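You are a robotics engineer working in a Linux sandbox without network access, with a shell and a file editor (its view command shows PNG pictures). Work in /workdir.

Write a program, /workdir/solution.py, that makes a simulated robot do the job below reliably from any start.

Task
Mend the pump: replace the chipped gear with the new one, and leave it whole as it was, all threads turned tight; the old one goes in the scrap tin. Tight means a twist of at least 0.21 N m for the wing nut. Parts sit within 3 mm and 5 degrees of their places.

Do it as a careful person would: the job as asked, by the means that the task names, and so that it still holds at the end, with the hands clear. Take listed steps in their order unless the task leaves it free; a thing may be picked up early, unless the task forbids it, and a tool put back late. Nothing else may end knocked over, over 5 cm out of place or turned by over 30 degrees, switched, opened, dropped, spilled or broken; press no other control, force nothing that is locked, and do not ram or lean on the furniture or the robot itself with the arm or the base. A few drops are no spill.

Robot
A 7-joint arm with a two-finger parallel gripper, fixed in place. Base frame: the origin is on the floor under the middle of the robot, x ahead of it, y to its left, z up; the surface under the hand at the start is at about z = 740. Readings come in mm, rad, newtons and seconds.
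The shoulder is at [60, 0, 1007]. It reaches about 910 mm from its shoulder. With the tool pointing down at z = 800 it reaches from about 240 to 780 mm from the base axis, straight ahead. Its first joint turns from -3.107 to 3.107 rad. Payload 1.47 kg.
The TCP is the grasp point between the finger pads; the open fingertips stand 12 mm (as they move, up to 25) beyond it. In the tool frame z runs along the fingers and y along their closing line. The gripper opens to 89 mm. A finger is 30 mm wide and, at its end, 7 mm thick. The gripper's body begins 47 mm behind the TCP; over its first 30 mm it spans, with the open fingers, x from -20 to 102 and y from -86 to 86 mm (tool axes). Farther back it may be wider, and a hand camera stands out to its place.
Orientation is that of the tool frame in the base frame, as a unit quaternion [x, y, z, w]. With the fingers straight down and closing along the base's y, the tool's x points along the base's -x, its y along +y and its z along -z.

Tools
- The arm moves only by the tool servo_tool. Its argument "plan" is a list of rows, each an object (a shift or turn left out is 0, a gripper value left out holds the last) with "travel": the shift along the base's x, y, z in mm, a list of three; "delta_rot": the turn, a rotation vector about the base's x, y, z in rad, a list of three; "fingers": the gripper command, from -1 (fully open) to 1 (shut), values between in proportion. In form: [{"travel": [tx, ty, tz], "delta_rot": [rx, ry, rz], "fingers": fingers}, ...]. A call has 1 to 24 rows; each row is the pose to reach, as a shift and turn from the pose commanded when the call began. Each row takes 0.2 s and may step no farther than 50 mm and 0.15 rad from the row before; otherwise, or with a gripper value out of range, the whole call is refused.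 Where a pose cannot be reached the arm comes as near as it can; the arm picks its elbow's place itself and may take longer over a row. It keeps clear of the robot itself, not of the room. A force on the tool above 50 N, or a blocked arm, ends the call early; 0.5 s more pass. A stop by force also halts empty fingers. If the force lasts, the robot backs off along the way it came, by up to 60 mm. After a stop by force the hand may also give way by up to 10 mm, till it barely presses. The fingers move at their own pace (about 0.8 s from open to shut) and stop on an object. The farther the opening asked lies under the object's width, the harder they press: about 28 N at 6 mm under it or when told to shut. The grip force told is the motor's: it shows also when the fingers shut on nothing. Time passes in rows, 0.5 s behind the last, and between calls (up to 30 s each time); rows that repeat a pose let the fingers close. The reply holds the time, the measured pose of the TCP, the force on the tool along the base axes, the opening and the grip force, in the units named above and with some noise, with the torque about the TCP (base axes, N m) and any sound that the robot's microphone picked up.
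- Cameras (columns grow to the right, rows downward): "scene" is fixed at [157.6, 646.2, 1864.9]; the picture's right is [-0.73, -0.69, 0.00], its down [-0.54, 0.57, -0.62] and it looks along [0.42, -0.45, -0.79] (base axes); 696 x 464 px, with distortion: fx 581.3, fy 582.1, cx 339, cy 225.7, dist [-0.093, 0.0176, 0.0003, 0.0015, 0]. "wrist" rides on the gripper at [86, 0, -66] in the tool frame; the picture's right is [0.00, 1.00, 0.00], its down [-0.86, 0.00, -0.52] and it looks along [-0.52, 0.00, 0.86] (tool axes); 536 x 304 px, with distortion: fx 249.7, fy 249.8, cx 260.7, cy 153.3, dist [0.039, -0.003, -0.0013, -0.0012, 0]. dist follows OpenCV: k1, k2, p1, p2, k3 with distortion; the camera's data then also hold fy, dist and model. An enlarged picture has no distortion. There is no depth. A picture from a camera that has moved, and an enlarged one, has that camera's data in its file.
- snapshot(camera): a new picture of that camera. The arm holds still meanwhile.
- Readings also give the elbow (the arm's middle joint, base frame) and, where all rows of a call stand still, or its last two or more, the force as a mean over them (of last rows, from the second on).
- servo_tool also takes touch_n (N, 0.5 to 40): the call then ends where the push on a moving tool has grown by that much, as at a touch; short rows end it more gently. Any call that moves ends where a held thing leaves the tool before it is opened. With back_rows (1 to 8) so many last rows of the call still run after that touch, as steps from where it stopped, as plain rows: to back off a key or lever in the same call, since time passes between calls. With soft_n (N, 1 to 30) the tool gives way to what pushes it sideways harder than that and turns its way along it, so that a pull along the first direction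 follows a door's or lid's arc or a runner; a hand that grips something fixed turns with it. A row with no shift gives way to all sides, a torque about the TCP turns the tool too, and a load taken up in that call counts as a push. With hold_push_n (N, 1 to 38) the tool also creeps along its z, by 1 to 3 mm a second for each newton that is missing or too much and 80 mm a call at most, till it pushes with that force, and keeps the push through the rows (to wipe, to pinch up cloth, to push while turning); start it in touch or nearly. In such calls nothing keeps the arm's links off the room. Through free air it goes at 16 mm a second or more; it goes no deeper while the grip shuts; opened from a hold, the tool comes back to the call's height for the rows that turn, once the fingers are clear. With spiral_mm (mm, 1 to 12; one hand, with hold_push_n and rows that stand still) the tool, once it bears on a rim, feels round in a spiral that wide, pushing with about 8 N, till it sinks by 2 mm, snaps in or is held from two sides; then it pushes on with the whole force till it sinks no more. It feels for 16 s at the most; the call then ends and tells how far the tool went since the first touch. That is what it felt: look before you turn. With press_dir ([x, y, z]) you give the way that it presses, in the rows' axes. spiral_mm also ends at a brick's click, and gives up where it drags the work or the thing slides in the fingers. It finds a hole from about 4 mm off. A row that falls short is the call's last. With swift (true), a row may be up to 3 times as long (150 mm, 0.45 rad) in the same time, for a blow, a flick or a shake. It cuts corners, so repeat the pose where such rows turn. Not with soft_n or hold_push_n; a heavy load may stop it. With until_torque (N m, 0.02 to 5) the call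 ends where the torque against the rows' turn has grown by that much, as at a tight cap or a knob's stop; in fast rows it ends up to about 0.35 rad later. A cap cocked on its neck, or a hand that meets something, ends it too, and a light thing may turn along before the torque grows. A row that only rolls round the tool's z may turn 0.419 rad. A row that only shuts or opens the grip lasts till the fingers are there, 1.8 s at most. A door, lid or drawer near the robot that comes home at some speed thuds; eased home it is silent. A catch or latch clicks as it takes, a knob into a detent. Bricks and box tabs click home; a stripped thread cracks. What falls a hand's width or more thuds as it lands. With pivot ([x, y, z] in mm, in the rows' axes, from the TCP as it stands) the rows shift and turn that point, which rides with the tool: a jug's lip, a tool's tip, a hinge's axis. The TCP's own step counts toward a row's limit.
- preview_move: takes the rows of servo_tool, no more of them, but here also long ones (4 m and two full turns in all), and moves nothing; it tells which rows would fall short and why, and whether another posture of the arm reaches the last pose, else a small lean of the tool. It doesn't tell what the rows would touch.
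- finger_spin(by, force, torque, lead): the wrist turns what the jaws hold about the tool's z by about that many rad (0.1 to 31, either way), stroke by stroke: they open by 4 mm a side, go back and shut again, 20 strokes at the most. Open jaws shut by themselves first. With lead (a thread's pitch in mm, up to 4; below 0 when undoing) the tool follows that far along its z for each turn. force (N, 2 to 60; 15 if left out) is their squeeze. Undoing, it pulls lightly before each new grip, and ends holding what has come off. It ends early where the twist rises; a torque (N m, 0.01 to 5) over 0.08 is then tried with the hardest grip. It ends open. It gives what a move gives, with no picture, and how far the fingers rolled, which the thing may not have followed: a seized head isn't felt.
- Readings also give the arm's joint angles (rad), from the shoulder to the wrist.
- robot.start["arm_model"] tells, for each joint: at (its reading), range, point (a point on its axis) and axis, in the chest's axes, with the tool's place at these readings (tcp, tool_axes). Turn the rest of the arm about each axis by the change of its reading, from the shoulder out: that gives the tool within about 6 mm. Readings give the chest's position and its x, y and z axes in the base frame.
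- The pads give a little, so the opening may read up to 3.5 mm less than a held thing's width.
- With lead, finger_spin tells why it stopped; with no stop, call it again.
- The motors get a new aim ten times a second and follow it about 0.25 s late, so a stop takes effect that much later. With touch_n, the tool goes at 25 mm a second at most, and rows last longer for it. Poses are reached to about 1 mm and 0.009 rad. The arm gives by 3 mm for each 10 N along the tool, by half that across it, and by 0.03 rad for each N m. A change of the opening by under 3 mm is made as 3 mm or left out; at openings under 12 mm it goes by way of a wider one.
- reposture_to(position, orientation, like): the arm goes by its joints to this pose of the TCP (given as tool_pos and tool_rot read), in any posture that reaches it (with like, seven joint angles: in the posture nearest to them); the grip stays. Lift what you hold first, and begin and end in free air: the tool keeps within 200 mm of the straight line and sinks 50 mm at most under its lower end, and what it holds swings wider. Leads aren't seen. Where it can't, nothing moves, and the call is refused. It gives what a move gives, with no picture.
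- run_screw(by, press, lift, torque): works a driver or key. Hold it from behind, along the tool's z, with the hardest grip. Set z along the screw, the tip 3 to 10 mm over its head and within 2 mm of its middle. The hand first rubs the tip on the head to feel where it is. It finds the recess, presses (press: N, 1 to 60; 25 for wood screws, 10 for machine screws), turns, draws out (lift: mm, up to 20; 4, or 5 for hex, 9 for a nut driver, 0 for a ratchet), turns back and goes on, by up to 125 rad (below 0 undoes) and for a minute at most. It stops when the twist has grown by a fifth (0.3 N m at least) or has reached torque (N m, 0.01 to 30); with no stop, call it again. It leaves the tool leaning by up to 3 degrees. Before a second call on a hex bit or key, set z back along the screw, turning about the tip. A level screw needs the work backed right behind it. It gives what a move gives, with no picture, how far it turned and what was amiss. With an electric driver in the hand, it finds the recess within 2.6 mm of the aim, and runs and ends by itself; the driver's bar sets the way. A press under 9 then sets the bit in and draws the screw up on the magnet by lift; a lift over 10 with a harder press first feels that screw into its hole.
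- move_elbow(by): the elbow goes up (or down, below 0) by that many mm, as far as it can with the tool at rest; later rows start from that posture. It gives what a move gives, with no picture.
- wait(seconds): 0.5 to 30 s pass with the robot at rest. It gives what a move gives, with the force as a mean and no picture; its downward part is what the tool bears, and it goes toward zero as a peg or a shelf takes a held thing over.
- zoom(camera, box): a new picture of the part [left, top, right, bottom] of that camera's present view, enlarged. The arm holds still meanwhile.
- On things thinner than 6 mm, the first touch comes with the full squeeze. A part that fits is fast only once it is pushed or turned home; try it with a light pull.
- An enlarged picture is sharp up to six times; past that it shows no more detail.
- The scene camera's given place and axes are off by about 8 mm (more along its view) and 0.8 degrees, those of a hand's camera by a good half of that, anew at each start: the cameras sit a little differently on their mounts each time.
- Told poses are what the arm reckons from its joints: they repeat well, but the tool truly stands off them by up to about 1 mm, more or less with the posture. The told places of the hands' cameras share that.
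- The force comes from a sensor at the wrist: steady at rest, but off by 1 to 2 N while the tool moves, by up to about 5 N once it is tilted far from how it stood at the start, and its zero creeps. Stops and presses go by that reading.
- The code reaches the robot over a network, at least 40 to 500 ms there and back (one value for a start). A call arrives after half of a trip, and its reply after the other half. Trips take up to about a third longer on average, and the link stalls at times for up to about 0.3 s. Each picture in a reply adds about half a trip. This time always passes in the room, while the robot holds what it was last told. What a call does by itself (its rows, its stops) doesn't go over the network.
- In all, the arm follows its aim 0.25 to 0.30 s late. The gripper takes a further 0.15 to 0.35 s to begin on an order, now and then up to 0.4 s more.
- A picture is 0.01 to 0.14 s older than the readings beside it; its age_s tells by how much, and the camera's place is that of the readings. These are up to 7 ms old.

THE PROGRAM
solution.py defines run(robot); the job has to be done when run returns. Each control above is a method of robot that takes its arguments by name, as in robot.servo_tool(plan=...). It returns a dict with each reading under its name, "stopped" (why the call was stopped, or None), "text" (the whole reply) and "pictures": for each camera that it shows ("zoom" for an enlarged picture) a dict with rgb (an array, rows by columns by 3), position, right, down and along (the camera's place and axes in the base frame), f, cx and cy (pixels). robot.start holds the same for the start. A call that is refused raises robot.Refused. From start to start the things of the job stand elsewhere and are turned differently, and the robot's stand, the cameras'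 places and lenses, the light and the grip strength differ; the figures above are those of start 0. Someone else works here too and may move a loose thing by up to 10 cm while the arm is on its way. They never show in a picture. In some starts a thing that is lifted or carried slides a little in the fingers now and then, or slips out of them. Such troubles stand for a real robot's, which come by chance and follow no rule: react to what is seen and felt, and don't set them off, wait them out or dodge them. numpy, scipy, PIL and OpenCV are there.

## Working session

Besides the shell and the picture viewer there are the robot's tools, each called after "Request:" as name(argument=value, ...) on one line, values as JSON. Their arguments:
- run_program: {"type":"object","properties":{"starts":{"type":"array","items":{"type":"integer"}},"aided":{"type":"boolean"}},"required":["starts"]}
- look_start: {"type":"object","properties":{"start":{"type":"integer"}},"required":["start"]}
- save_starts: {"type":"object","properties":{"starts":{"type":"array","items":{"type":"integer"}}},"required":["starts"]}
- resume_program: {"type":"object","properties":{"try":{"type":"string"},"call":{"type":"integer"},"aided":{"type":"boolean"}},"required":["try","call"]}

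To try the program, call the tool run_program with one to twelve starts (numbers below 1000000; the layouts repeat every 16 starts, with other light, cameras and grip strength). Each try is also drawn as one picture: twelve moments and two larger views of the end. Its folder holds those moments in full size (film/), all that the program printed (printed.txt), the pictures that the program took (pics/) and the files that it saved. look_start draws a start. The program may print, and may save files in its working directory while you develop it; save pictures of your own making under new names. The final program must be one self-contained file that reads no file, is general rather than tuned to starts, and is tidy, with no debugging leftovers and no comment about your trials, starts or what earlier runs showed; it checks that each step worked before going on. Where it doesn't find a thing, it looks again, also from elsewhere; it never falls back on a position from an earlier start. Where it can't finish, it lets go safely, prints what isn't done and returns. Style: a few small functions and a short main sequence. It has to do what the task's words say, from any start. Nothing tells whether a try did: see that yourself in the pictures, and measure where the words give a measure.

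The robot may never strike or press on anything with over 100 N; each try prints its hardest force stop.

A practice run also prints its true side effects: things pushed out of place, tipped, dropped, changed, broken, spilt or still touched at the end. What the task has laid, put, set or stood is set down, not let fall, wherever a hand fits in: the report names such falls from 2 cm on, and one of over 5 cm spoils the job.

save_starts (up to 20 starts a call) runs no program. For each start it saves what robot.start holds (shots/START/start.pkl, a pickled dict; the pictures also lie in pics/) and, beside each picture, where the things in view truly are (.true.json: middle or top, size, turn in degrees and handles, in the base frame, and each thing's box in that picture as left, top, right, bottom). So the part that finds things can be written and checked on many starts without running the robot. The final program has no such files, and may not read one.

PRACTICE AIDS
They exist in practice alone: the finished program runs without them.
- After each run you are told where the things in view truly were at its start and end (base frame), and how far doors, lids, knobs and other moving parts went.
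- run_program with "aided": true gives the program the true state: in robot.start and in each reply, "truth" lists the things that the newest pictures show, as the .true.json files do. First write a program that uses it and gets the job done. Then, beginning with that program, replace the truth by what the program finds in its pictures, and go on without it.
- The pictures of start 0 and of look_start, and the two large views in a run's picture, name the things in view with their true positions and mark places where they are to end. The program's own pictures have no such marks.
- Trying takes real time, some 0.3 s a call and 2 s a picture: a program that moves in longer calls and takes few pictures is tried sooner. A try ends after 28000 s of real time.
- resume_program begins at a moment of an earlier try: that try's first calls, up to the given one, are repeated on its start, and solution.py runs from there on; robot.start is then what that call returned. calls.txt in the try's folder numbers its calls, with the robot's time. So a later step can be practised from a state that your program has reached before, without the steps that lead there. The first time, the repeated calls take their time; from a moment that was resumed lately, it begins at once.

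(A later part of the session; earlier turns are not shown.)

Request:
run_program(starts=[104,105,106,107,108,109], aided=true)

```text
start 104: the program ran to its end; ended at 1112 s after 523 calls; force stops 0; side effects: none; picture: runs/032_start104/film.png
truly, at the start (base frame, mm): new gear middle [539.0, 5.0, 774.0], turned 38.0 degrees; pump cover middle [635.0, 280.0, 804.0], turned -90.0 degrees; belt pulley middle [635.0, 298.0, 828.0], turned -90.0 degrees; wing nut middle [635.0, 332.0, 813.0], turned -90.0 degrees; wing nut middle [635.0, 228.0, 813.0], turned -90.0 degrees; yellow shaft cap middle [635.0, 298.0, 851.0], turned -90.0 degrees; tin top [740.0, 30.0, 756.0], turned -90.0 degrees; pump body middle [635.0, 280.0, 784.0], turned -90.0 degrees
truly, at the end (base frame, mm): drive gear middle [635.0, 298.0, 809.0], turned -90.0 degrees; new gear middle [533.0, -4.0, 773.0], turned 41.0 degrees; pump cover middle [635.0, 280.0, 804.0], turned -90.0 degrees; wing nut middle [460.0, 394.0, 749.0], turned 90.0 degrees; wing nut middle [635.0, 228.0, 813.0], turned -90.0 degrees; yellow shaft cap middle [450.0, 295.0, 748.0], turned -53.0 degrees; tin top [740.0, 30.0, 756.0], turned -90.0 degrees; pump body middle [635.0, 280.0, 784.0], turned -90.0 degrees; pump parts board middle [675.0, 280.0, 751.0], turned -90.0 degrees
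ok 0; ok 0; ok 0; ok 0; ok 0; ok 0; ok 0; ok 0; ok 0; ok 0; ok 0; ok 1; ok 0; ok 0; ok 0;

start 105: the program ran to its end; ended at 1378 s after 743 calls; force stops 0; side effects: none; picture: runs/032_start105/film.png
truly, at the start (base frame, mm): new gear middle [511.0, -129.0, 774.0], turned -90.0 degrees; pump cover middle [585.0, 130.0, 804.0], turned -90.0 degrees; belt pulley middle [585.0, 148.0, 828.0], turned -90.0 degrees; wing nut middle [585.0, 182.0, 813.0], turned -90.0 degrees; wing nut middle [585.0, 78.0, 813.0], turned -90.0 degrees; yellow shaft cap middle [585.0, 148.0, 851.0], turned -90.0 degrees; tin top [690.0, -120.0, 756.0], turned -90.0 degrees; pump body middle [585.0, 130.0, 784.0], turned -90.0 degrees; pump parts board middle [625.0, 130.0, 751.0], turned -90.0 degrees
truly, at the end (base frame, mm): drive gear middle [585.0, 148.0, 809.0], turned -90.0 degrees; new gear middle [511.0, -129.0, 774.0], turned -89.0 degrees; pump cover middle [585.0, 130.0, 804.0], turned -90.0 degrees; belt pulley middle [409.0, 174.0, 754.0], turned -90.0 degrees; wing nut middle [400.0, 54.0, 749.0], turned 30.0 degrees; wing nut middle [585.0, 78.0, 813.0], turned -90.0 degrees; yellow shaft cap middle [519.0, 295.0, 760.0], turned 23.0 degrees; tin top [690.0, -120.0, 756.0], turned -90.0 degrees; pump body middle [585.0, 130.0, 784.0], turned -90.0 degrees; pump parts board middle [625.0, 130.0, 751.0], turned -90.0 degrees; scrap tin middle [690.0, -120.0, 767.0], turned -90.0 degrees
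ok 0; ok 0; ok 0; ok 0; ok 0; ok 0; ok 0; ok 0; ok 3; ok 0; ok 1; ok 2; ok 2; ok 0; ok 0;

start 106: the program ran to its end; ended at 1056 s after 600 calls; force stops 0; side effects: none; picture: runs/032_start106/film.png
truly, at the start (base frame, mm): new gear middle [550.0, -71.0, 774.0], turned -21.0 degrees; pump cover middle [585.0, 180.0, 804.0], turned -90.0 degrees; belt pulley middle [585.0, 198.0, 828.0], turned -90.0 degrees; wing nut middle [585.0, 232.0, 813.0], turned -90.0 degrees; wing nut middle [585.0, 128.0, 813.0], turned -90.0 degrees; yellow shaft cap middle [585.0, 198.0, 851.0], turned -90.0 degrees; tin top [690.0, -70.0, 756.0], turned -90.0 degrees
truly, at the end (base frame, mm): drive gear middle [585.0, 198.0, 809.0], turned -90.0 degrees; new gear middle [550.0, -71.0, 774.0], turned -21.0 degrees; pump cover middle [585.0, 180.0, 804.0], turned -90.0 degrees; belt pulley middle [413.0, 221.0, 754.0], turned -90.0 degrees; wing nut middle [393.0, 92.0, 749.0], turned 150.0 degrees; wing nut middle [585.0, 128.0, 813.0], turned -90.0 degrees; yellow shaft cap middle [523.0, 352.0, 760.0], turned 50.0 degrees; tin top [690.0, -70.0, 756.0], turned -90.0 degrees; pump body middle [585.0, 180.0, 784.0], turned -90.0 degrees; pump parts board middle [625.0, 180.0, 751.0], turned -90.0 degrees; scrap tin middle [690.0, -70.0, 767.0], turned -90.0 degrees
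ok 0; ok 0; ok 0; ok 0; ok 0; ok 0; ok 0; ok 0; ok 0; ok 0; ok 2; ok 0; ok 0; ok 0; ok 0;

start 107: the program ran to its end; ended at 1145 s after 611 calls; force stops 0; side effects: none; picture: runs/032_start107/film.png
truly, at the start (base frame, mm): new gear middle [516.0, 150.0, 774.0], turned -112.0 degrees; pump cover middle [585.0, 280.0, 804.0], turned -90.0 degrees; belt pulley middle [585.0, 298.0, 828.0], turned -90.0 degrees; wing nut middle [585.0, 332.0, 813.0], turned -90.0 degrees; wing nut middle [585.0, 228.0, 813.0], turned -90.0 degrees; yellow shaft cap middle [585.0, 298.0, 851.0], turned -90.0 degrees; tin top [575.0, -1.0, 756.0], turned -1.0 degrees; scrap tin middle [575.0, -1.0, 767.0], turned -1.0 degrees; pump body middle [585.0, 280.0, 784.0], turned -90.0 degrees; pump parts board middle [625.0, 280.0, 751.0], turned -90.0 degrees
truly, at the end (base frame, mm): drive gear middle [585.0, 298.0, 809.0], turned -90.0 degrees; new gear middle [509.0, 150.0, 773.0], turned -93.0 degrees; pump cover middle [585.0, 280.0, 804.0], turned -90.0 degrees; belt pulley middle [412.0, 321.0, 754.0], turned -90.0 degrees; wing nut middle [683.0, 120.0, 761.0], turned -150.0 degrees; wing nut middle [585.0, 228.0, 813.0], turned -90.0 degrees; yellow shaft cap middle [523.0, 439.0, 760.0], turned -59.0 degrees; tin top [575.0, -1.0, 756.0], turned -1.0 degrees; scrap tin middle [575.0, -1.0, 767.0], turned -1.0 degrees; pump parts board middle [625.0, 280.0, 751.0], turned -90.0 degrees; pump body middle [585.0, 280.0, 784.0], turned -90.0 degrees; gear pump leaflet middle [898.0, 274.0, 873.0], turned -89.0 degrees
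ok 0; ok 0; ok 0; ok 0; ok 0; ok 0; ok 0; ok 0; ok 2; ok 0; ok 0; ok 0; ok 0; ok 0; ok 0;

start 108: the program ran to its end; ended at 1255 s after 673 calls; force stops 0; side effects: none; picture: runs/032_start108/film.png
truly, at the start (base frame, mm): new gear middle [590.0, 76.0, 774.0], turned -158.0 degrees; pump cover middle [635.0, 330.0, 804.0], turned -90.0 degrees; belt pulley middle [635.0, 348.0, 828.0], turned -90.0 degrees; wing nut middle [635.0, 382.0, 813.0], turned -90.0 degrees; wing nut middle [635.0, 278.0, 813.0], turned -90.0 degrees; yellow shaft cap middle [635.0, 348.0, 851.0], turned -90.0 degrees; tin top [740.0, 80.0, 756.0], turned -90.0 degrees
truly, at the end (base frame, mm): new gear middle [590.0, 76.0, 774.0], turned -158.0 degrees; pump cover middle [635.0, 330.0, 804.0], turned -90.0 degrees; belt pulley middle [445.0, 216.0, 754.0], turned -91.0 degrees; wing nut middle [455.0, 476.0, 749.0], turned 150.0 degrees; yellow shaft cap middle [455.0, 356.0, 748.0], turned 157.0 degrees; pump body middle [635.0, 330.0, 784.0], turned -90.0 degrees; pump parts board middle [675.0, 330.0, 751.0], turned -90.0 degrees
ok 0; ok 0; ok 0; ok 0; ok 0; ok 0; ok 0; ok 0; ok 0; ok 0; ok 0; ok 1; ok 0; ok 0; ok 1;

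start 109: the program ran to its end; ended at 1001 s after 518 calls; force stops 0; side effects: none; picture: runs/032_start109/film.png
truly, at the start (base frame, mm): new gear middle [658.0, -43.0, 774.0], turned -100.0 degrees; pump cover middle [735.0, 130.0, 804.0], turned -90.0 degrees; belt pulley middle [735.0, 148.0, 828.0], turned -90.0 degrees; wing nut middle [735.0, 182.0, 813.0], turned -90.0 degrees; wing nut middle [735.0, 78.0, 813.0], turned -90.0 degrees; yellow shaft cap middle [735.0, 148.0, 851.0], turned -90.0 degrees; tin top [840.0, -120.0, 756.0], turned -90.0 degrees
truly, at the end (base frame, mm): drive gear middle [735.0, 148.0, 809.0], turned -90.0 degrees; new gear middle [658.0, -43.0, 774.0], turned -100.0 degrees; pump cover middle [735.0, 130.0, 804.0], turned -90.0 degrees; belt pulley middle [539.0, 2.0, 754.0], turned -90.0 degrees; wing nut middle [557.0, 234.0, 749.0], turned -30.0 degrees; yellow shaft cap middle [558.0, 132.0, 748.0], turned -40.0 degrees; tin top [840.0, -120.0, 756.0], turned -90.0 degrees; pump body middle [735.0, 130.0, 784.0], turned -90.0 degrees; pump parts board middle [775.0, 130.0, 751.0], turned -90.0 degrees
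ok 0; ok 0; ok 0; ok 0; ok 0; ok 0; ok 0; ok 0; ok 0; ok 1; ok 0; ok 0; ok 0; ok 0; ok 0;
```

```bash
cd /workdir; ls; cat dev/mk.sh; wc -l src/*.py; awk 'length>120' src/*.py
```

```text
dev
pics
runs
shots
solution.py
src
start0
#!/bin/sh
cd /workdir; python dev/build.py solution.py src/geom.py src/parts.py src/vision.py src/hand.py src/finding.py src/skills.py src/job.py "$@"
python -m pyflakes solution.py 2>/dev/null; wc -l solution.py
  251 src/finding.py
  171 src/geom.py
  143 src/hand.py
  150 src/job.py
  102 src/parts.py
  365 src/skills.py
  232 src/vision.py
 1414 total
```

```bash
cd /workdir; cat src/geom.py src/parts.py src/vision.py
```

```text
from collections import namedtuple
from contextlib import suppress
from copy import copy
from itertools import permutations, product

import cv2
import numpy as np
from scipy.spatial import ConvexHull, KDTree
from scipy.spatial.transform import Rotation

PI = np.pi
UP = np.array([0.0, 0.0, 1.0])
FLIP = np.diag([-1.0, 1.0, -1.0, 1.0])      # the tool with its fingers down and its camera towards the robot
inverse = np.linalg.inv


# ---------------------------------------------------------------- poses (4 x 4 matrices, mm and rad)

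def pose(at=(0, 0, 0), yaw=0.0, turn=(0, 0, 0)):
    """Turned by yaw about z, then by the rotation vector turn, then shifted to at."""
    matrix = np.eye(4)
    matrix[:3, :3] = cv2.Rodrigues(np.array(turn, float))[0] @ cv2.Rodrigues(UP * yaw)[0]
    matrix[:3, 3] = at
    return matrix


def carry(matrix, points):
    return np.asarray(points, float) @ matrix[:3, :3].T + matrix[:3, 3]


def nudged(matrix, change):
    """The pose shifted by change[:3] and turned about its own origin by change[3:]."""
    result = pose(matrix[:3, 3] + change[:3], turn=change[3:])
    result[:3, :3] = result[:3, :3] @ matrix[:3, :3]
    return result


def yaw_of(matrix):
    return np.arctan2(matrix[1, 0] - matrix[0, 1], matrix[0, 0] + matrix[1, 1])


def tilt_of(matrix):
    return np.arccos(np.clip(matrix[2, 2], -1, 1))


def wrap(angle, period=2 * PI):
    return (angle + period / 2) % period - period / 2


def unit(vector):
    return vector / (np.linalg.norm(vector, axis=-1, keepdims=True) + 1e-12)


def apart(a, b):
    """Level distance between two points."""
    return np.hypot(a[0] - b[0], a[1] - b[1])


# ---------------------------------------------------------------- shapes

def circle(radius, x=0.0, sides=32):
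    angles = np.arange(sides) * 2 * PI / sides
    return np.c_[x + radius * np.cos(angles), radius * np.sin(angles)]


def mirrored(quarter):
    """A whole outline from its part in the first quadrant."""
    half = np.vstack([quarter, np.array(quarter)[::-1] * [-1, 1]])
    return np.vstack([half, -half])


def level(outline, z):
    return np.c_[outline, np.full(len(outline), float(z))]


def prism(outline, low, high):
    return np.vstack([level(outline, low), level(outline, high)])


def lathe(*profile, x=0.0):
    """A convex turned solid from its (radius, height) pairs."""
    return np.vstack([level(circle(radius, x), z) for radius, z in profile])


def rim(radius, z, x=0.0, facing=1):
    """The edge of a bore in a face that looks up (1) or down (-1)."""
    return level(circle(radius, x), z), facing


def faces_of(corners):
    """The planes of a convex solid, and its edges: both ends and the normals of both faces."""
    hull = ConvexHull(corners)
    normals = hull.equations[:, :3]
    edges = [(*corners[np.delete(hull.simplices[face], k)], normals[face], normals[other])
             for face, neighbours in enumerate(hull.neighbors) for k, other in enumerate(neighbours)
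             if other > face and normals[face] @ normals[other] < 0.9999]
    return np.unique(hull.equations.round(5), axis=0), edges


def sampled(edges, spacing):
    """Evenly spread along the edges: the point, the tangent and the normals of both faces."""
    return np.array([(a + (b - a) * (i + 0.5) / count, unit(b - a), left, right) for a, b, left, right in edges
                     for count in [max(1, round(np.linalg.norm(b - a) / spacing))] for i in range(count)])


def flush(samples, planes):
    """Which edge samples vanish in a face of another solid."""
    depth = samples[:, 0] @ planes[:, :3].T + planes[:, 3]
    return (abs(depth.max(1)) < 0.01) & ((samples[:, 2:] * planes[depth.argmax(1), None, :3]).sum(2).max(1) > 0.9999)


class Shape:
    """Points along the edges of convex solids, and along rims drawn on their level faces."""

    def __init__(self, solids, rims=(), spacing=1.0):
        self.solids, self.rims = list(solids), list(rims)
        self.planes, edges = zip(*map(faces_of, self.solids))
        groups = [sampled(own, spacing) for own in edges]
        for k, other in permutations(range(len(groups)), 2):
            groups[k] = groups[k][~flush(groups[k], self.planes[other])]
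        groups += [sampled([(a, b, UP * facing, UP * facing) for a, b in zip(ring, np.roll(ring, 1, axis=0))], spacing)
                   for ring, facing in self.rims]
        self.points, self.tangents, self.left, self.right = np.vstack(groups).transpose(1, 0, 2)
        bend = (self.left * self.right).sum(1)
        self.sharp = (bend < 0.8) | (bend > 0.99995)
        self.corners = np.vstack(self.solids)
        self.centre = (self.corners.min(0) + self.corners.max(0)) / 2
        self.radius = np.linalg.norm(self.corners - self.centre, axis=1).max()

    def middle(self, where):
        return carry(where, self.centre)

    def lowest(self, where):
        return carry(where, self.corners)[:, 2].min()

    def highest(self, where):
        return carry(where, self.corners)[:, 2].max()

    def contains(self, points):
        return np.any([(points @ planes[:, :3].T + planes[:, 3] < 0).all(-1) for planes in self.planes], axis=0)

    def resting(self, tilt, spin, yaw):
        """The pose in which it lies on the plane z = 0, with its middle over the origin."""
        turned = pose(yaw=yaw) @ pose(yaw=spin, turn=(tilt, 0, 0))
        return pose(np.r_[-self.middle(turned)[:2], -self.lowest(turned)]) @ turned

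    def hides(self, points, eye):
        """Which of the points lie behind this shape as seen from the eye, all in its own frame."""
        hidden = np.zeros(len(points), bool)
        for planes in self.planes:
            start = points @ planes[:, :3].T + planes[:, 3] + 0.12
            rate = planes[:, :3] @ eye + planes[:, 3] + 0.12 - start
            meet = -start / np.where(rate == 0, 1e-9, rate)
            hidden |= np.where(rate < 0, meet, 0).max(1) < np.where(rate < 0, 1, meet).min(1)
        return hidden

    def outline(self, eye, most):
        """The edge points that show from the eye, with their tangents."""
        sight = unit(eye - self.points)
        left, right = (sight * self.left).sum(1), (sight * self.right).sum(1)
        drawn = np.flatnonzero(np.where(self.sharp, np.maximum(left, right) > 0, left * right < 0))
        drawn = drawn[np.linspace(0, len(drawn) - 1, min(most, len(drawn))).astype(int)]
        drawn = drawn[~self.hides(self.points[drawn], eye)]
        return self.points[drawn], self.tangents[drawn]


def joined(*placed, spacing=1.0):
    """One shape from (shape, pose) pairs."""
    solids = [carry(where, solid) for shape, where in placed for solid in shape.solids]
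    rims = [(carry(where, ring), facing) for shape, where in placed for ring, facing in shape.rims]
    return Shape(solids, rims, spacing)
from geom import *


# ---------------------------------------------------------------- the things of the job (origin at the foot)

def arc(radius, x, y, degrees):
    return np.c_[x + radius * np.cos(np.radians(degrees)), y + radius * np.sin(np.radians(degrees))]


def teeth(low):
    flank = np.array([(12.5, 1.8), (16.5, 2.3), (18.5, 1.8), (20.8, 0.5)])
    tooth = prism(np.vstack([flank, flank * [1, -1]]), low, 28)
    return [lathe((13, low), (13, 28))] + [carry(pose(yaw=k * PI / 5), tooth) for k in range(10)]


OVAL = mirrored(arc(29, 34, 0, [0, 30, 60, 90]))
WING = np.array([(x, y, z) for x, z in [(5, 9), (8.3, 17), (13, 18), (14.6, 13.2), (10.3, 5), (5.4, 3.5)]
                 for y in (-1.5, 1.5)])
CAP = Shape([lathe((10.5, 0), (10.9, 0.8), (10.9, 14.6), (9.2, 16))], [rim(9.15, 16), rim(5.3, 0, facing=-1)], 0.5)
PULLEY = Shape([lathe((11, 0), (11, 13)), lathe((28, 13), (28, 14), (20, 20)), lathe((20, 20), (28, 26), (28, 28))],
               [rim(5.3, 28), rim(5.3, 0, facing=-1)])
NUT = Shape([lathe((6.6, 0), (6.6, 9.1)), WING, WING * [-1, 1, 1]], [rim(3.6, 9.1), rim(3.6, 0, facing=-1)], 0.5)
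BUSH = Shape([lathe((11, 10), (11, 20), x=18)])                         # brass, on the cover
COVER = Shape([prism(OVAL, 0, 10), *BUSH.solids, lathe((10.8, 10), (10.8, 18), (10, 19), x=-18)],
              [rim(5.5, 20, 18), rim(4, 10, 52), rim(4, 10, -52)]
              + [rim(radius, 0, x, facing=-1) for radius, x in ((5.5, 18), (5.5, -18), (4, 52), (4, -52))])
GEAR = Shape([*teeth(8), lathe((3.8, 0), (5, 1.2), (5, 42.8), (3.8, 44))])
DRIVE = Shape(teeth(26))
PORTS = [carry(pose((0, 0, 26), turn=(PI / 2, 0, 0)), prism(outline, -end, end))
         for outline, end in ((circle(4.8), 51), (circle(8.5, sides=6), 35))]
BODY = Shape([prism(mirrored([(79.7, 49.7)]), 0.5, 9.5), prism(OVAL, 10, 42), *PORTS,
              lathe((5, 42), (5, 98.5), (3.5, 100), x=18), *[lathe((3, 42), (3, 63), (2, 64), x=x) for x in (52, -52)]],
             [(level(mirrored(arc(21.7, 18, 0, range(6, 147, 10))), 42), 1)], 1.5)
TIN = Shape([prism(mirrored(arc(9.8, 52.5, 37.5, [0, 22, 45, 68, 90])), 0, 30)], spacing=2)
BOARD = Shape([prism(mirrored([(390, 155)]) - [0, 40], -13, 0),          # under the pump, with a block on it
               prism(mirrored([(28, 28)]) + [-205, 30], 0, 10)], spacing=4)
FINGER = Shape([prism(mirrored([(15, 3.5)]) + [0, 3.5], -45, 0), prism(mirrored([(15, 7)]) + [0, 7], -60, -13)],
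               spacing=9)


def reach(gap):
    """How far the fingertips stand beyond the TCP at that opening."""
    return np.interp(gap, [0, 8, 14, 22, 30, 40, 56, 70, 89], [24.6, 25.1, 25.5, 25.5, 25.1, 24.3, 21.9, 19, 12.3])


# A way to lie: tilted by that many degrees, after one of the spins about its own axis. The fingers then take it at
# the waist, that high over its foot, where it is that wide, reaching at least that depth past its axis. Next they
# set it down as nearly as they can at the tilt via.
Rest = namedtuple("Rest", "tilt width waist spins depth via", defaults=[(0,), 3, 0])
CAP_RESTS = [Rest(0, 21.6, 2.5), Rest(90, 21.6, 8), Rest(180, 21.6, 3.5)]
PULLEY_RESTS = [Rest(0, 56, 12), Rest(36, 56, 12), Rest(90, 56, 20.5), Rest(180, 56, 13.5)]
NUT_RESTS = [Rest(0, 3.2, 11.5), Rest(46, 14, 5.5, (67, -67)), Rest(90, 28.5, 13, (20, -20), depth=6),
             Rest(119, 29.2, 13, via=88), Rest(180, 13.5, 3.5)]
COVER_RESTS = [Rest(0, 58, 2.5), Rest(22, 58, 2.5, (0, 90, 180, 270)), Rest(180, 58, 5)]
GEAR_RESTS = [Rest(0, 10, 30.5), Rest(27.5, 10, 30.5, (0, 18)), Rest(52, 10, 39, (0, 18)), Rest(70, 10, 39, (0, 18)),
              Rest(90, 41, 18, (0, 18)), Rest(135, 41, 18, (0, 18))]


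class Thing:
    """period: the turn after which it looks the same (0 if round); side and height: from where it is best seen
    (the hand's yaw on the pump's, and its height over the thing); yellow: whether its colour tells it;
    near: where to search for it; felt: whether it stands upright at a height that is known by touch."""

    def __init__(self, name, shape, period, rests=(Rest(0, 0, 0),), side=PI, height=150, yellow=False):
        self.name, self.shape, self.period, self.rests = name, shape, period, rests
        self.side, self.height, self.yellow = side, height, yellow
        self.pose, self.near, self.felt = None, None, False
        self.lyings = [shape.resting(*np.radians([rest.tilt, spin]), yaw) for rest in rests for spin in rest.spins
                       for yaw in np.arange(0, 2 * PI if rest.tilt % 180 else period + 0.01, PI / 20)]

    @property
    def middle(self):
        return self.shape.middle(self.pose)

    def alike(self, where, other):
        """Of the poses in which it looks as it does at where, the nearest to the other."""
        spin = yaw_of(inverse(where) @ other)
        return where @ pose(yaw=spin - (wrap(spin, self.period) if self.period else 0))


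class Part(Thing):
    """seat: its place on the pump; slide: how far it must rise from there to be free; belly: the height of its
    widest part; width: that of the last grip on it; rough: whether that grip was only to fetch it."""

    def __init__(self, name, shape, period, rests, seat, slide, belly, yellow=False):
        super().__init__(name, shape, period, rests, side=PI * (seat[0] >= 0), yellow=yellow)
        self.seat, self.slide, self.belly = pose(seat), slide, belly
        self.seated, self.width, self.rough = True, None, False

    @property
    def rest(self):
        return min(self.rests, key=lambda rest: abs(np.radians(rest.tilt) - tilt_of(self.pose)))

    @property
    def tumbled(self):
        return self.rest.tilt > 40

    def reversed(self, where):
        """The pose in which it would look much the same, end for end, or None if it can't rest so."""
        if any(abs(np.radians(180 - rest.tilt) - tilt_of(where)) < 0.2 for rest in self.rests):
            return where @ pose(UP * 2 * self.belly, turn=(PI, 0, 0))
        return None
from parts import *


# ---------------------------------------------------------------- seeing

COMPASS = circle(1, sides=16)[:8]


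def camera_pose(picture):
    axes = np.column_stack([picture[key] for key in ("right", "down", "along")])
    return pose(picture["position"], turn=Rotation.from_matrix(axes).as_rotvec())


def tones_of(rgb):
    """Brightness and two colour contrasts, on a log scale."""
    red, green, blue = cv2.split(np.log(rgb.astype(np.float32) + 20))
    return cv2.merge([(red + green + blue) / 3, red - blue, 0.8 * (red + blue - 2 * green)])


def fingers(tool, gap):
    return [(FINGER, tool @ pose((0, side * gap / 2, reach(gap)), PI / 2 - side * PI / 2)) for side in (1, -1)]


class View:
    """A picture without distortion, its colour gradients, and the shapes known to stand in the way."""

    def __init__(self, tones, camera, focus, middle, blockers=(), blur=1.0):
        self.tones, self.camera, self.focus, self.middle = tones, camera, focus, np.array(middle)
        self.blockers, self.size = list(blockers), np.array(tones.shape[1::-1])
        smooth = cv2.GaussianBlur(tones, (0, 0), blur)
        dx, dy = (cv2.Sobel(smooth, cv2.CV_32F, k, 1 - k, scale=1 / 8) for k in (1, 0))
        tensor = cv2.merge([(dx * dx).sum(2), (dx * dy).sum(2), (dy * dy).sum(2)])
        self.tensor = np.nan_to_num(tensor)
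        self.grain = 2.5 * np.sqrt(np.nanmedian(np.append(tensor[..., 0] + tensor[..., 2], 0))) + 0.004

    @property
    def eye(self):
        return self.camera[:3, 3]

    def project(self, points, camera=None):
        local = carry(inverse(self.camera if camera is None else camera), points)
        return local[..., :2] / np.maximum(local[..., 2:], 1) * self.focus + self.middle

    def scale(self, point):
        """Pixels per mm at that point."""
        return self.focus / max((point - self.eye) @ self.camera[:3, 2], 1)

    def behind(self, things):
        """The same picture, with those shapes in the way too."""
        view = copy(self)
        view.blockers = self.blockers + things
        return view

    def corrected(self, correction):
        """The same picture, as from a camera that sits differently on its mount."""
        view = copy(self)
        view.camera = self.camera @ correction
        return view

    def covered(self, things):
        """The pixels that those shapes cover."""
        mask = np.zeros(self.size[::-1], np.uint8)
        for corners in [carry(where, solid) for shape, where in things for solid in shape.solids]:
            cv2.fillConvexPoly(mask, cv2.convexHull(self.project(corners).clip(-9999, 9999).astype(np.int32)), 1)
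        return mask > 0

    def is_yellow(self, shape, where):
        shown = self.covered([(shape, where)]) & ~self.covered(self.blockers)
        return (self.tones[shown, 2] < -0.1).sum() > 0.4 * shown.sum()

    def overhead(self, centre, half, pitch):
        """The level square around centre as seen straight down from the same place, at pitch mm per pixel."""
        steps = np.arange(-half, half, pitch)
        plane = centre + np.stack(np.broadcast_arrays(-steps[None], steps[:, None], 0), -1)
        tones = cv2.GaussianBlur(self.tones, (0, 0), max(0.4 * pitch * self.scale(centre), 0.3))
        tones[self.covered(self.blockers)] = np.nan
        tones = cv2.remap(tones, self.project(plane).astype(np.float32), None, cv2.INTER_LINEAR,
                          borderValue=(np.nan,) * 3)
        offset = (self.eye - centre)[:2] * [-1, 1]
        flat = View(tones, pose(self.eye) @ FLIP, (self.eye[2] - centre[2]) / pitch, (half + offset) / pitch, blur=0.7)
        flat.plane = plane
        return flat

    def edges(self, shape, where, most):
        """The shape's visible edge points (its own frame), their pixels and their normals in the picture."""
        points, tangents = shape.outline(carry(inverse(where), self.eye), most)
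        placed = carry(where, points)
        pixels = self.project(placed)
        keep = ((pixels > 2) & (pixels < self.size - 3)).all(1)
        for other, other_pose in self.blockers:
            back = inverse(other_pose)
            keep &= ~other.hides(carry(back, placed), carry(back, self.eye))
        along = self.project(carry(where, points + 0.1 * tangents)) - pixels
        return points[keep], pixels[keep], unit(along[keep])[:, ::-1] * [1, -1]

    def strength(self, tensor, normals):
        """Gradient across the normals, and from 0 to 1 how much that looks like an edge."""
        nx, ny = normals[..., 0], normals[..., 1]
        across = np.maximum(tensor[..., 0] * nx * nx + 2 * tensor[..., 1] * nx * ny + tensor[..., 2] * ny * ny, 0)
        share = across / (tensor[..., 0] + tensor[..., 2] + 1e-9)
        return np.sqrt(across), share ** 3 * across / (across + self.grain ** 2)

    def match(self, pixels, normals, spread):
        """For each edge point the offset along its normal to the likeliest edge, and that edge's quality."""
        steps = np.arange(-int(2.5 * spread + 2), int(2.5 * spread + 2) + 1)
        line = (pixels[:, None] + steps[:, None] * normals[:, None]).astype(np.float32)
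        slope, quality = self.strength(cv2.remap(self.tensor, line, None, cv2.INTER_LINEAR), normals[:, None])
        before, here, after = slope[:, :-2], slope[:, 1:-1], slope[:, 2:]
        offsets = steps[1:-1] + 0.5 * (after - before) / np.maximum(2 * here - before - after, 1e-9)
        quality = np.where((here >= before) & (here > after), quality[:, 1:-1], 0)
        best = (quality * np.sqrt(here) * np.exp(-0.5 * (steps[1:-1] / spread) ** 2)).argmax(1)
        rows = np.arange(len(best))
        return np.clip(offsets[rows, best], steps[0], steps[-1]), quality[rows, best]

    def hits(self, shape, where):
        """For each visible edge point of the shape: from 0 to 1 how well it meets an edge, its pixel, its normal."""
        _, pixels, normals = self.edges(shape, where, 900)
        spread = max(0.8, 0.3 * self.scale(where[:3, 3]))
        offsets, quality = self.match(pixels, normals, spread) if len(pixels) else np.zeros((2, 0))
        return quality * np.exp(-0.5 * (offsets / spread) ** 2), pixels, normals


def weakest(hits, normals, counts):
    """The share of edge points that found an edge, for the direction in which fewest did. hits[k] sums up
    counts[k] points with the normal normals[k]."""
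    weights = (COMPASS[::2] @ normals.T) ** 2
    return (np.tensordot(weights / np.maximum(weights @ counts, 15)[:, None], hits, 1)).min(0)


def score(shape, where, view):
    """From 0 to 1: how much of the shape's outline the view shows at that pose."""
    hits, _, normals = view.hits(shape, where)
    return weakest(hits, normals, np.ones(len(hits)))


def telling(shape, where, other, view):
    """From 0 to 1: how well the view shows the edges that the shape has at that pose, and not at the other."""
    hits, pixels, _ = view.hits(shape, where)
    own = KDTree(view.edges(shape, other, 2000)[1]).query(pixels)[0] > view.scale(where[:3, 3])
    return (hits[own].sum() + 4) / (own.sum() + 16)


def fit(shape, where, views, freedom, start=3.0):
    """Pull the shape's edges onto the pictures' edges, which lie up to about twice start (mm) off. freedom
    holds the expected error of its pose: three shifts and three turns, in the base frame. With six more the
    camera's own pose is refined as well. Returns the pose and the camera's correction."""
    freedom = np.r_[freedom, np.zeros(12 - len(freedom))]
    total, free = np.zeros(12), np.flatnonzero(freedom)

    def poses(change):
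        return nudged(where, change[:6]), pose(change[6:9], turn=change[9:])

    for spread in np.geomspace(start, 0.3, 4 + int(start ** 0.5 * 2)):
        placed, correction = poses(total)
        pairs = []
        for view in views:
            told, view = view.camera, view.corrected(correction)
            points, pixels, normals = view.edges(shape, placed, 900)
            if len(points):
                px = max(spread * view.scale(where[:3, 3]), 0.8)
                offsets, quality = view.match(pixels, normals, px)
                pairs.append((view, told, points, normals / px, ((pixels * normals).sum(1) + offsets) / px, quality))
        if not pairs:
            break

        def misfit(change):
            moved, shift = poses(change)
            return np.concatenate([(view.project(carry(moved, points), told @ shift) * normals).sum(1) - aims
                                   for view, told, points, normals, aims, _ in pairs])

        quality, error = np.concatenate([pair[-1] for pair in pairs]), misfit(total)
        slopes = np.column_stack([(misfit(total + 1e-3 * freedom * np.eye(12)[k]) - error) * 1e3 for k in free])
        step = np.zeros(len(free))
        for _ in range(4):
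            weighted = slopes.T * (0.3 * quality / (1 + 4 * (error + slopes @ step) ** 2))
            pull = weighted @ error + total[free] / freedom[free]
            step = -np.linalg.solve(weighted @ slopes + np.eye(len(free)), pull)
        total[free] += step * freedom[free]
    return poses(total)


def varied(shape, poses):
    """The first dozen poses that differ: four at any one place, and more only of another tilt."""
    kept = []
    for where in poses:
        near = [other for other in kept if apart(shape.middle(where), shape.middle(other)) < shape.radius]
        if len(near) < 4 or all(abs(tilt_of(where) - tilt_of(other)) > 0.1 for other in near):
            kept += [where] if all(np.abs(where - other)[:3, :3].max() > 0.25 for other in near) else []
        if len(kept) == 12:
            break
    return kept


def guesses(shape, lyings, view, centre, half):
    """Slide the shape, in each of its resting poses, over the level square around centre: the best places."""
    pitch, margin, tiles = shape.radius / 22, 50, int(np.ceil(half / 55))
    lift = UP * 0.6 * shape.corners[:, 2].max()
    flat = view.overhead(centre + lift, half + margin * pitch, pitch)
    layers = np.array([cv2.GaussianBlur(cv2.dilate(flat.strength(flat.tensor, normal)[1].astype(np.float32), None),
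                                        (0, 0), 0.8) for normal in COMPASS])
    layers -= 0.7 * layers.mean(0)
    span, found = int(np.ceil(half / tiles / pitch)), []
    for x, y in product(half * ((2 * np.arange(tiles) + 1) / tiles - 1), repeat=2):
        for lying in lyings:
            where = pose(centre + [x, y, 0]) @ lying
            _, pixels, normals = flat.edges(shape, where, 160)
            turns = np.round(np.arctan2(normals[:, 1], normals[:, 0]) * 8 / PI).astype(int) % 8
            corners = np.clip(np.round(pixels).astype(int) - span, 0, flat.size - 2 * span)
            votes = np.zeros((8, 2 * span, 2 * span), np.float32)
            for k, (u, v) in zip(turns, corners):
                votes[k] += layers[k, v:v + 2 * span, u:u + 2 * span]
            _, best, _, (u, v) = cv2.minMaxLoc(weakest(votes, COMPASS, np.bincount(turns, minlength=8)))
            found.append((best, pose(((span - u) * pitch, (v - span) * pitch, 0)) @ where))
    return varied(shape, [where for _, where in sorted(found, key=lambda pair: -pair[0])])


def standouts(view, centre, half, size):
    """Places around centre where edges of all directions crowd as on a thing of that radius, the likeliest first."""
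    flat = view.overhead(centre, half, 1.5)
    xx, xy, yy = cv2.split(cv2.GaussianBlur(np.minimum(flat.tensor, 0.02).clip(-0.02), (0, 0), size / 4))
    crowd = np.sqrt(np.maximum((xx + yy) / 2 - np.hypot((xx - yy) / 2, xy), 0))
    peaks = (crowd == cv2.dilate(crowd, np.ones((int(size),) * 2))) & (crowd > 0.005)
    places = flat.plane[peaks]
    return places[np.argsort(-crowd[peaks] / (1 + np.linalg.norm(places - centre, axis=1) / half))]


def unevenness(flat, half):
    """For each place of an overhead view: how far the tones vary within half (x, y) mm and stray from the usual."""
    window = np.ones((2 * half[::-1] * flat.scale(flat.plane[0, 0])).astype(int))
    spread = sum(cv2.dilate(cv2.medianBlur(np.nan_to_num(sign * flat.tones, nan=9), 5), window, borderValue=(9,) * 3)
                 for sign in (1, -1))
    return spread.max(2) + np.nan_to_num(abs(flat.tones[..., 1] - np.nanmedian(flat.tones[..., 1])))
```

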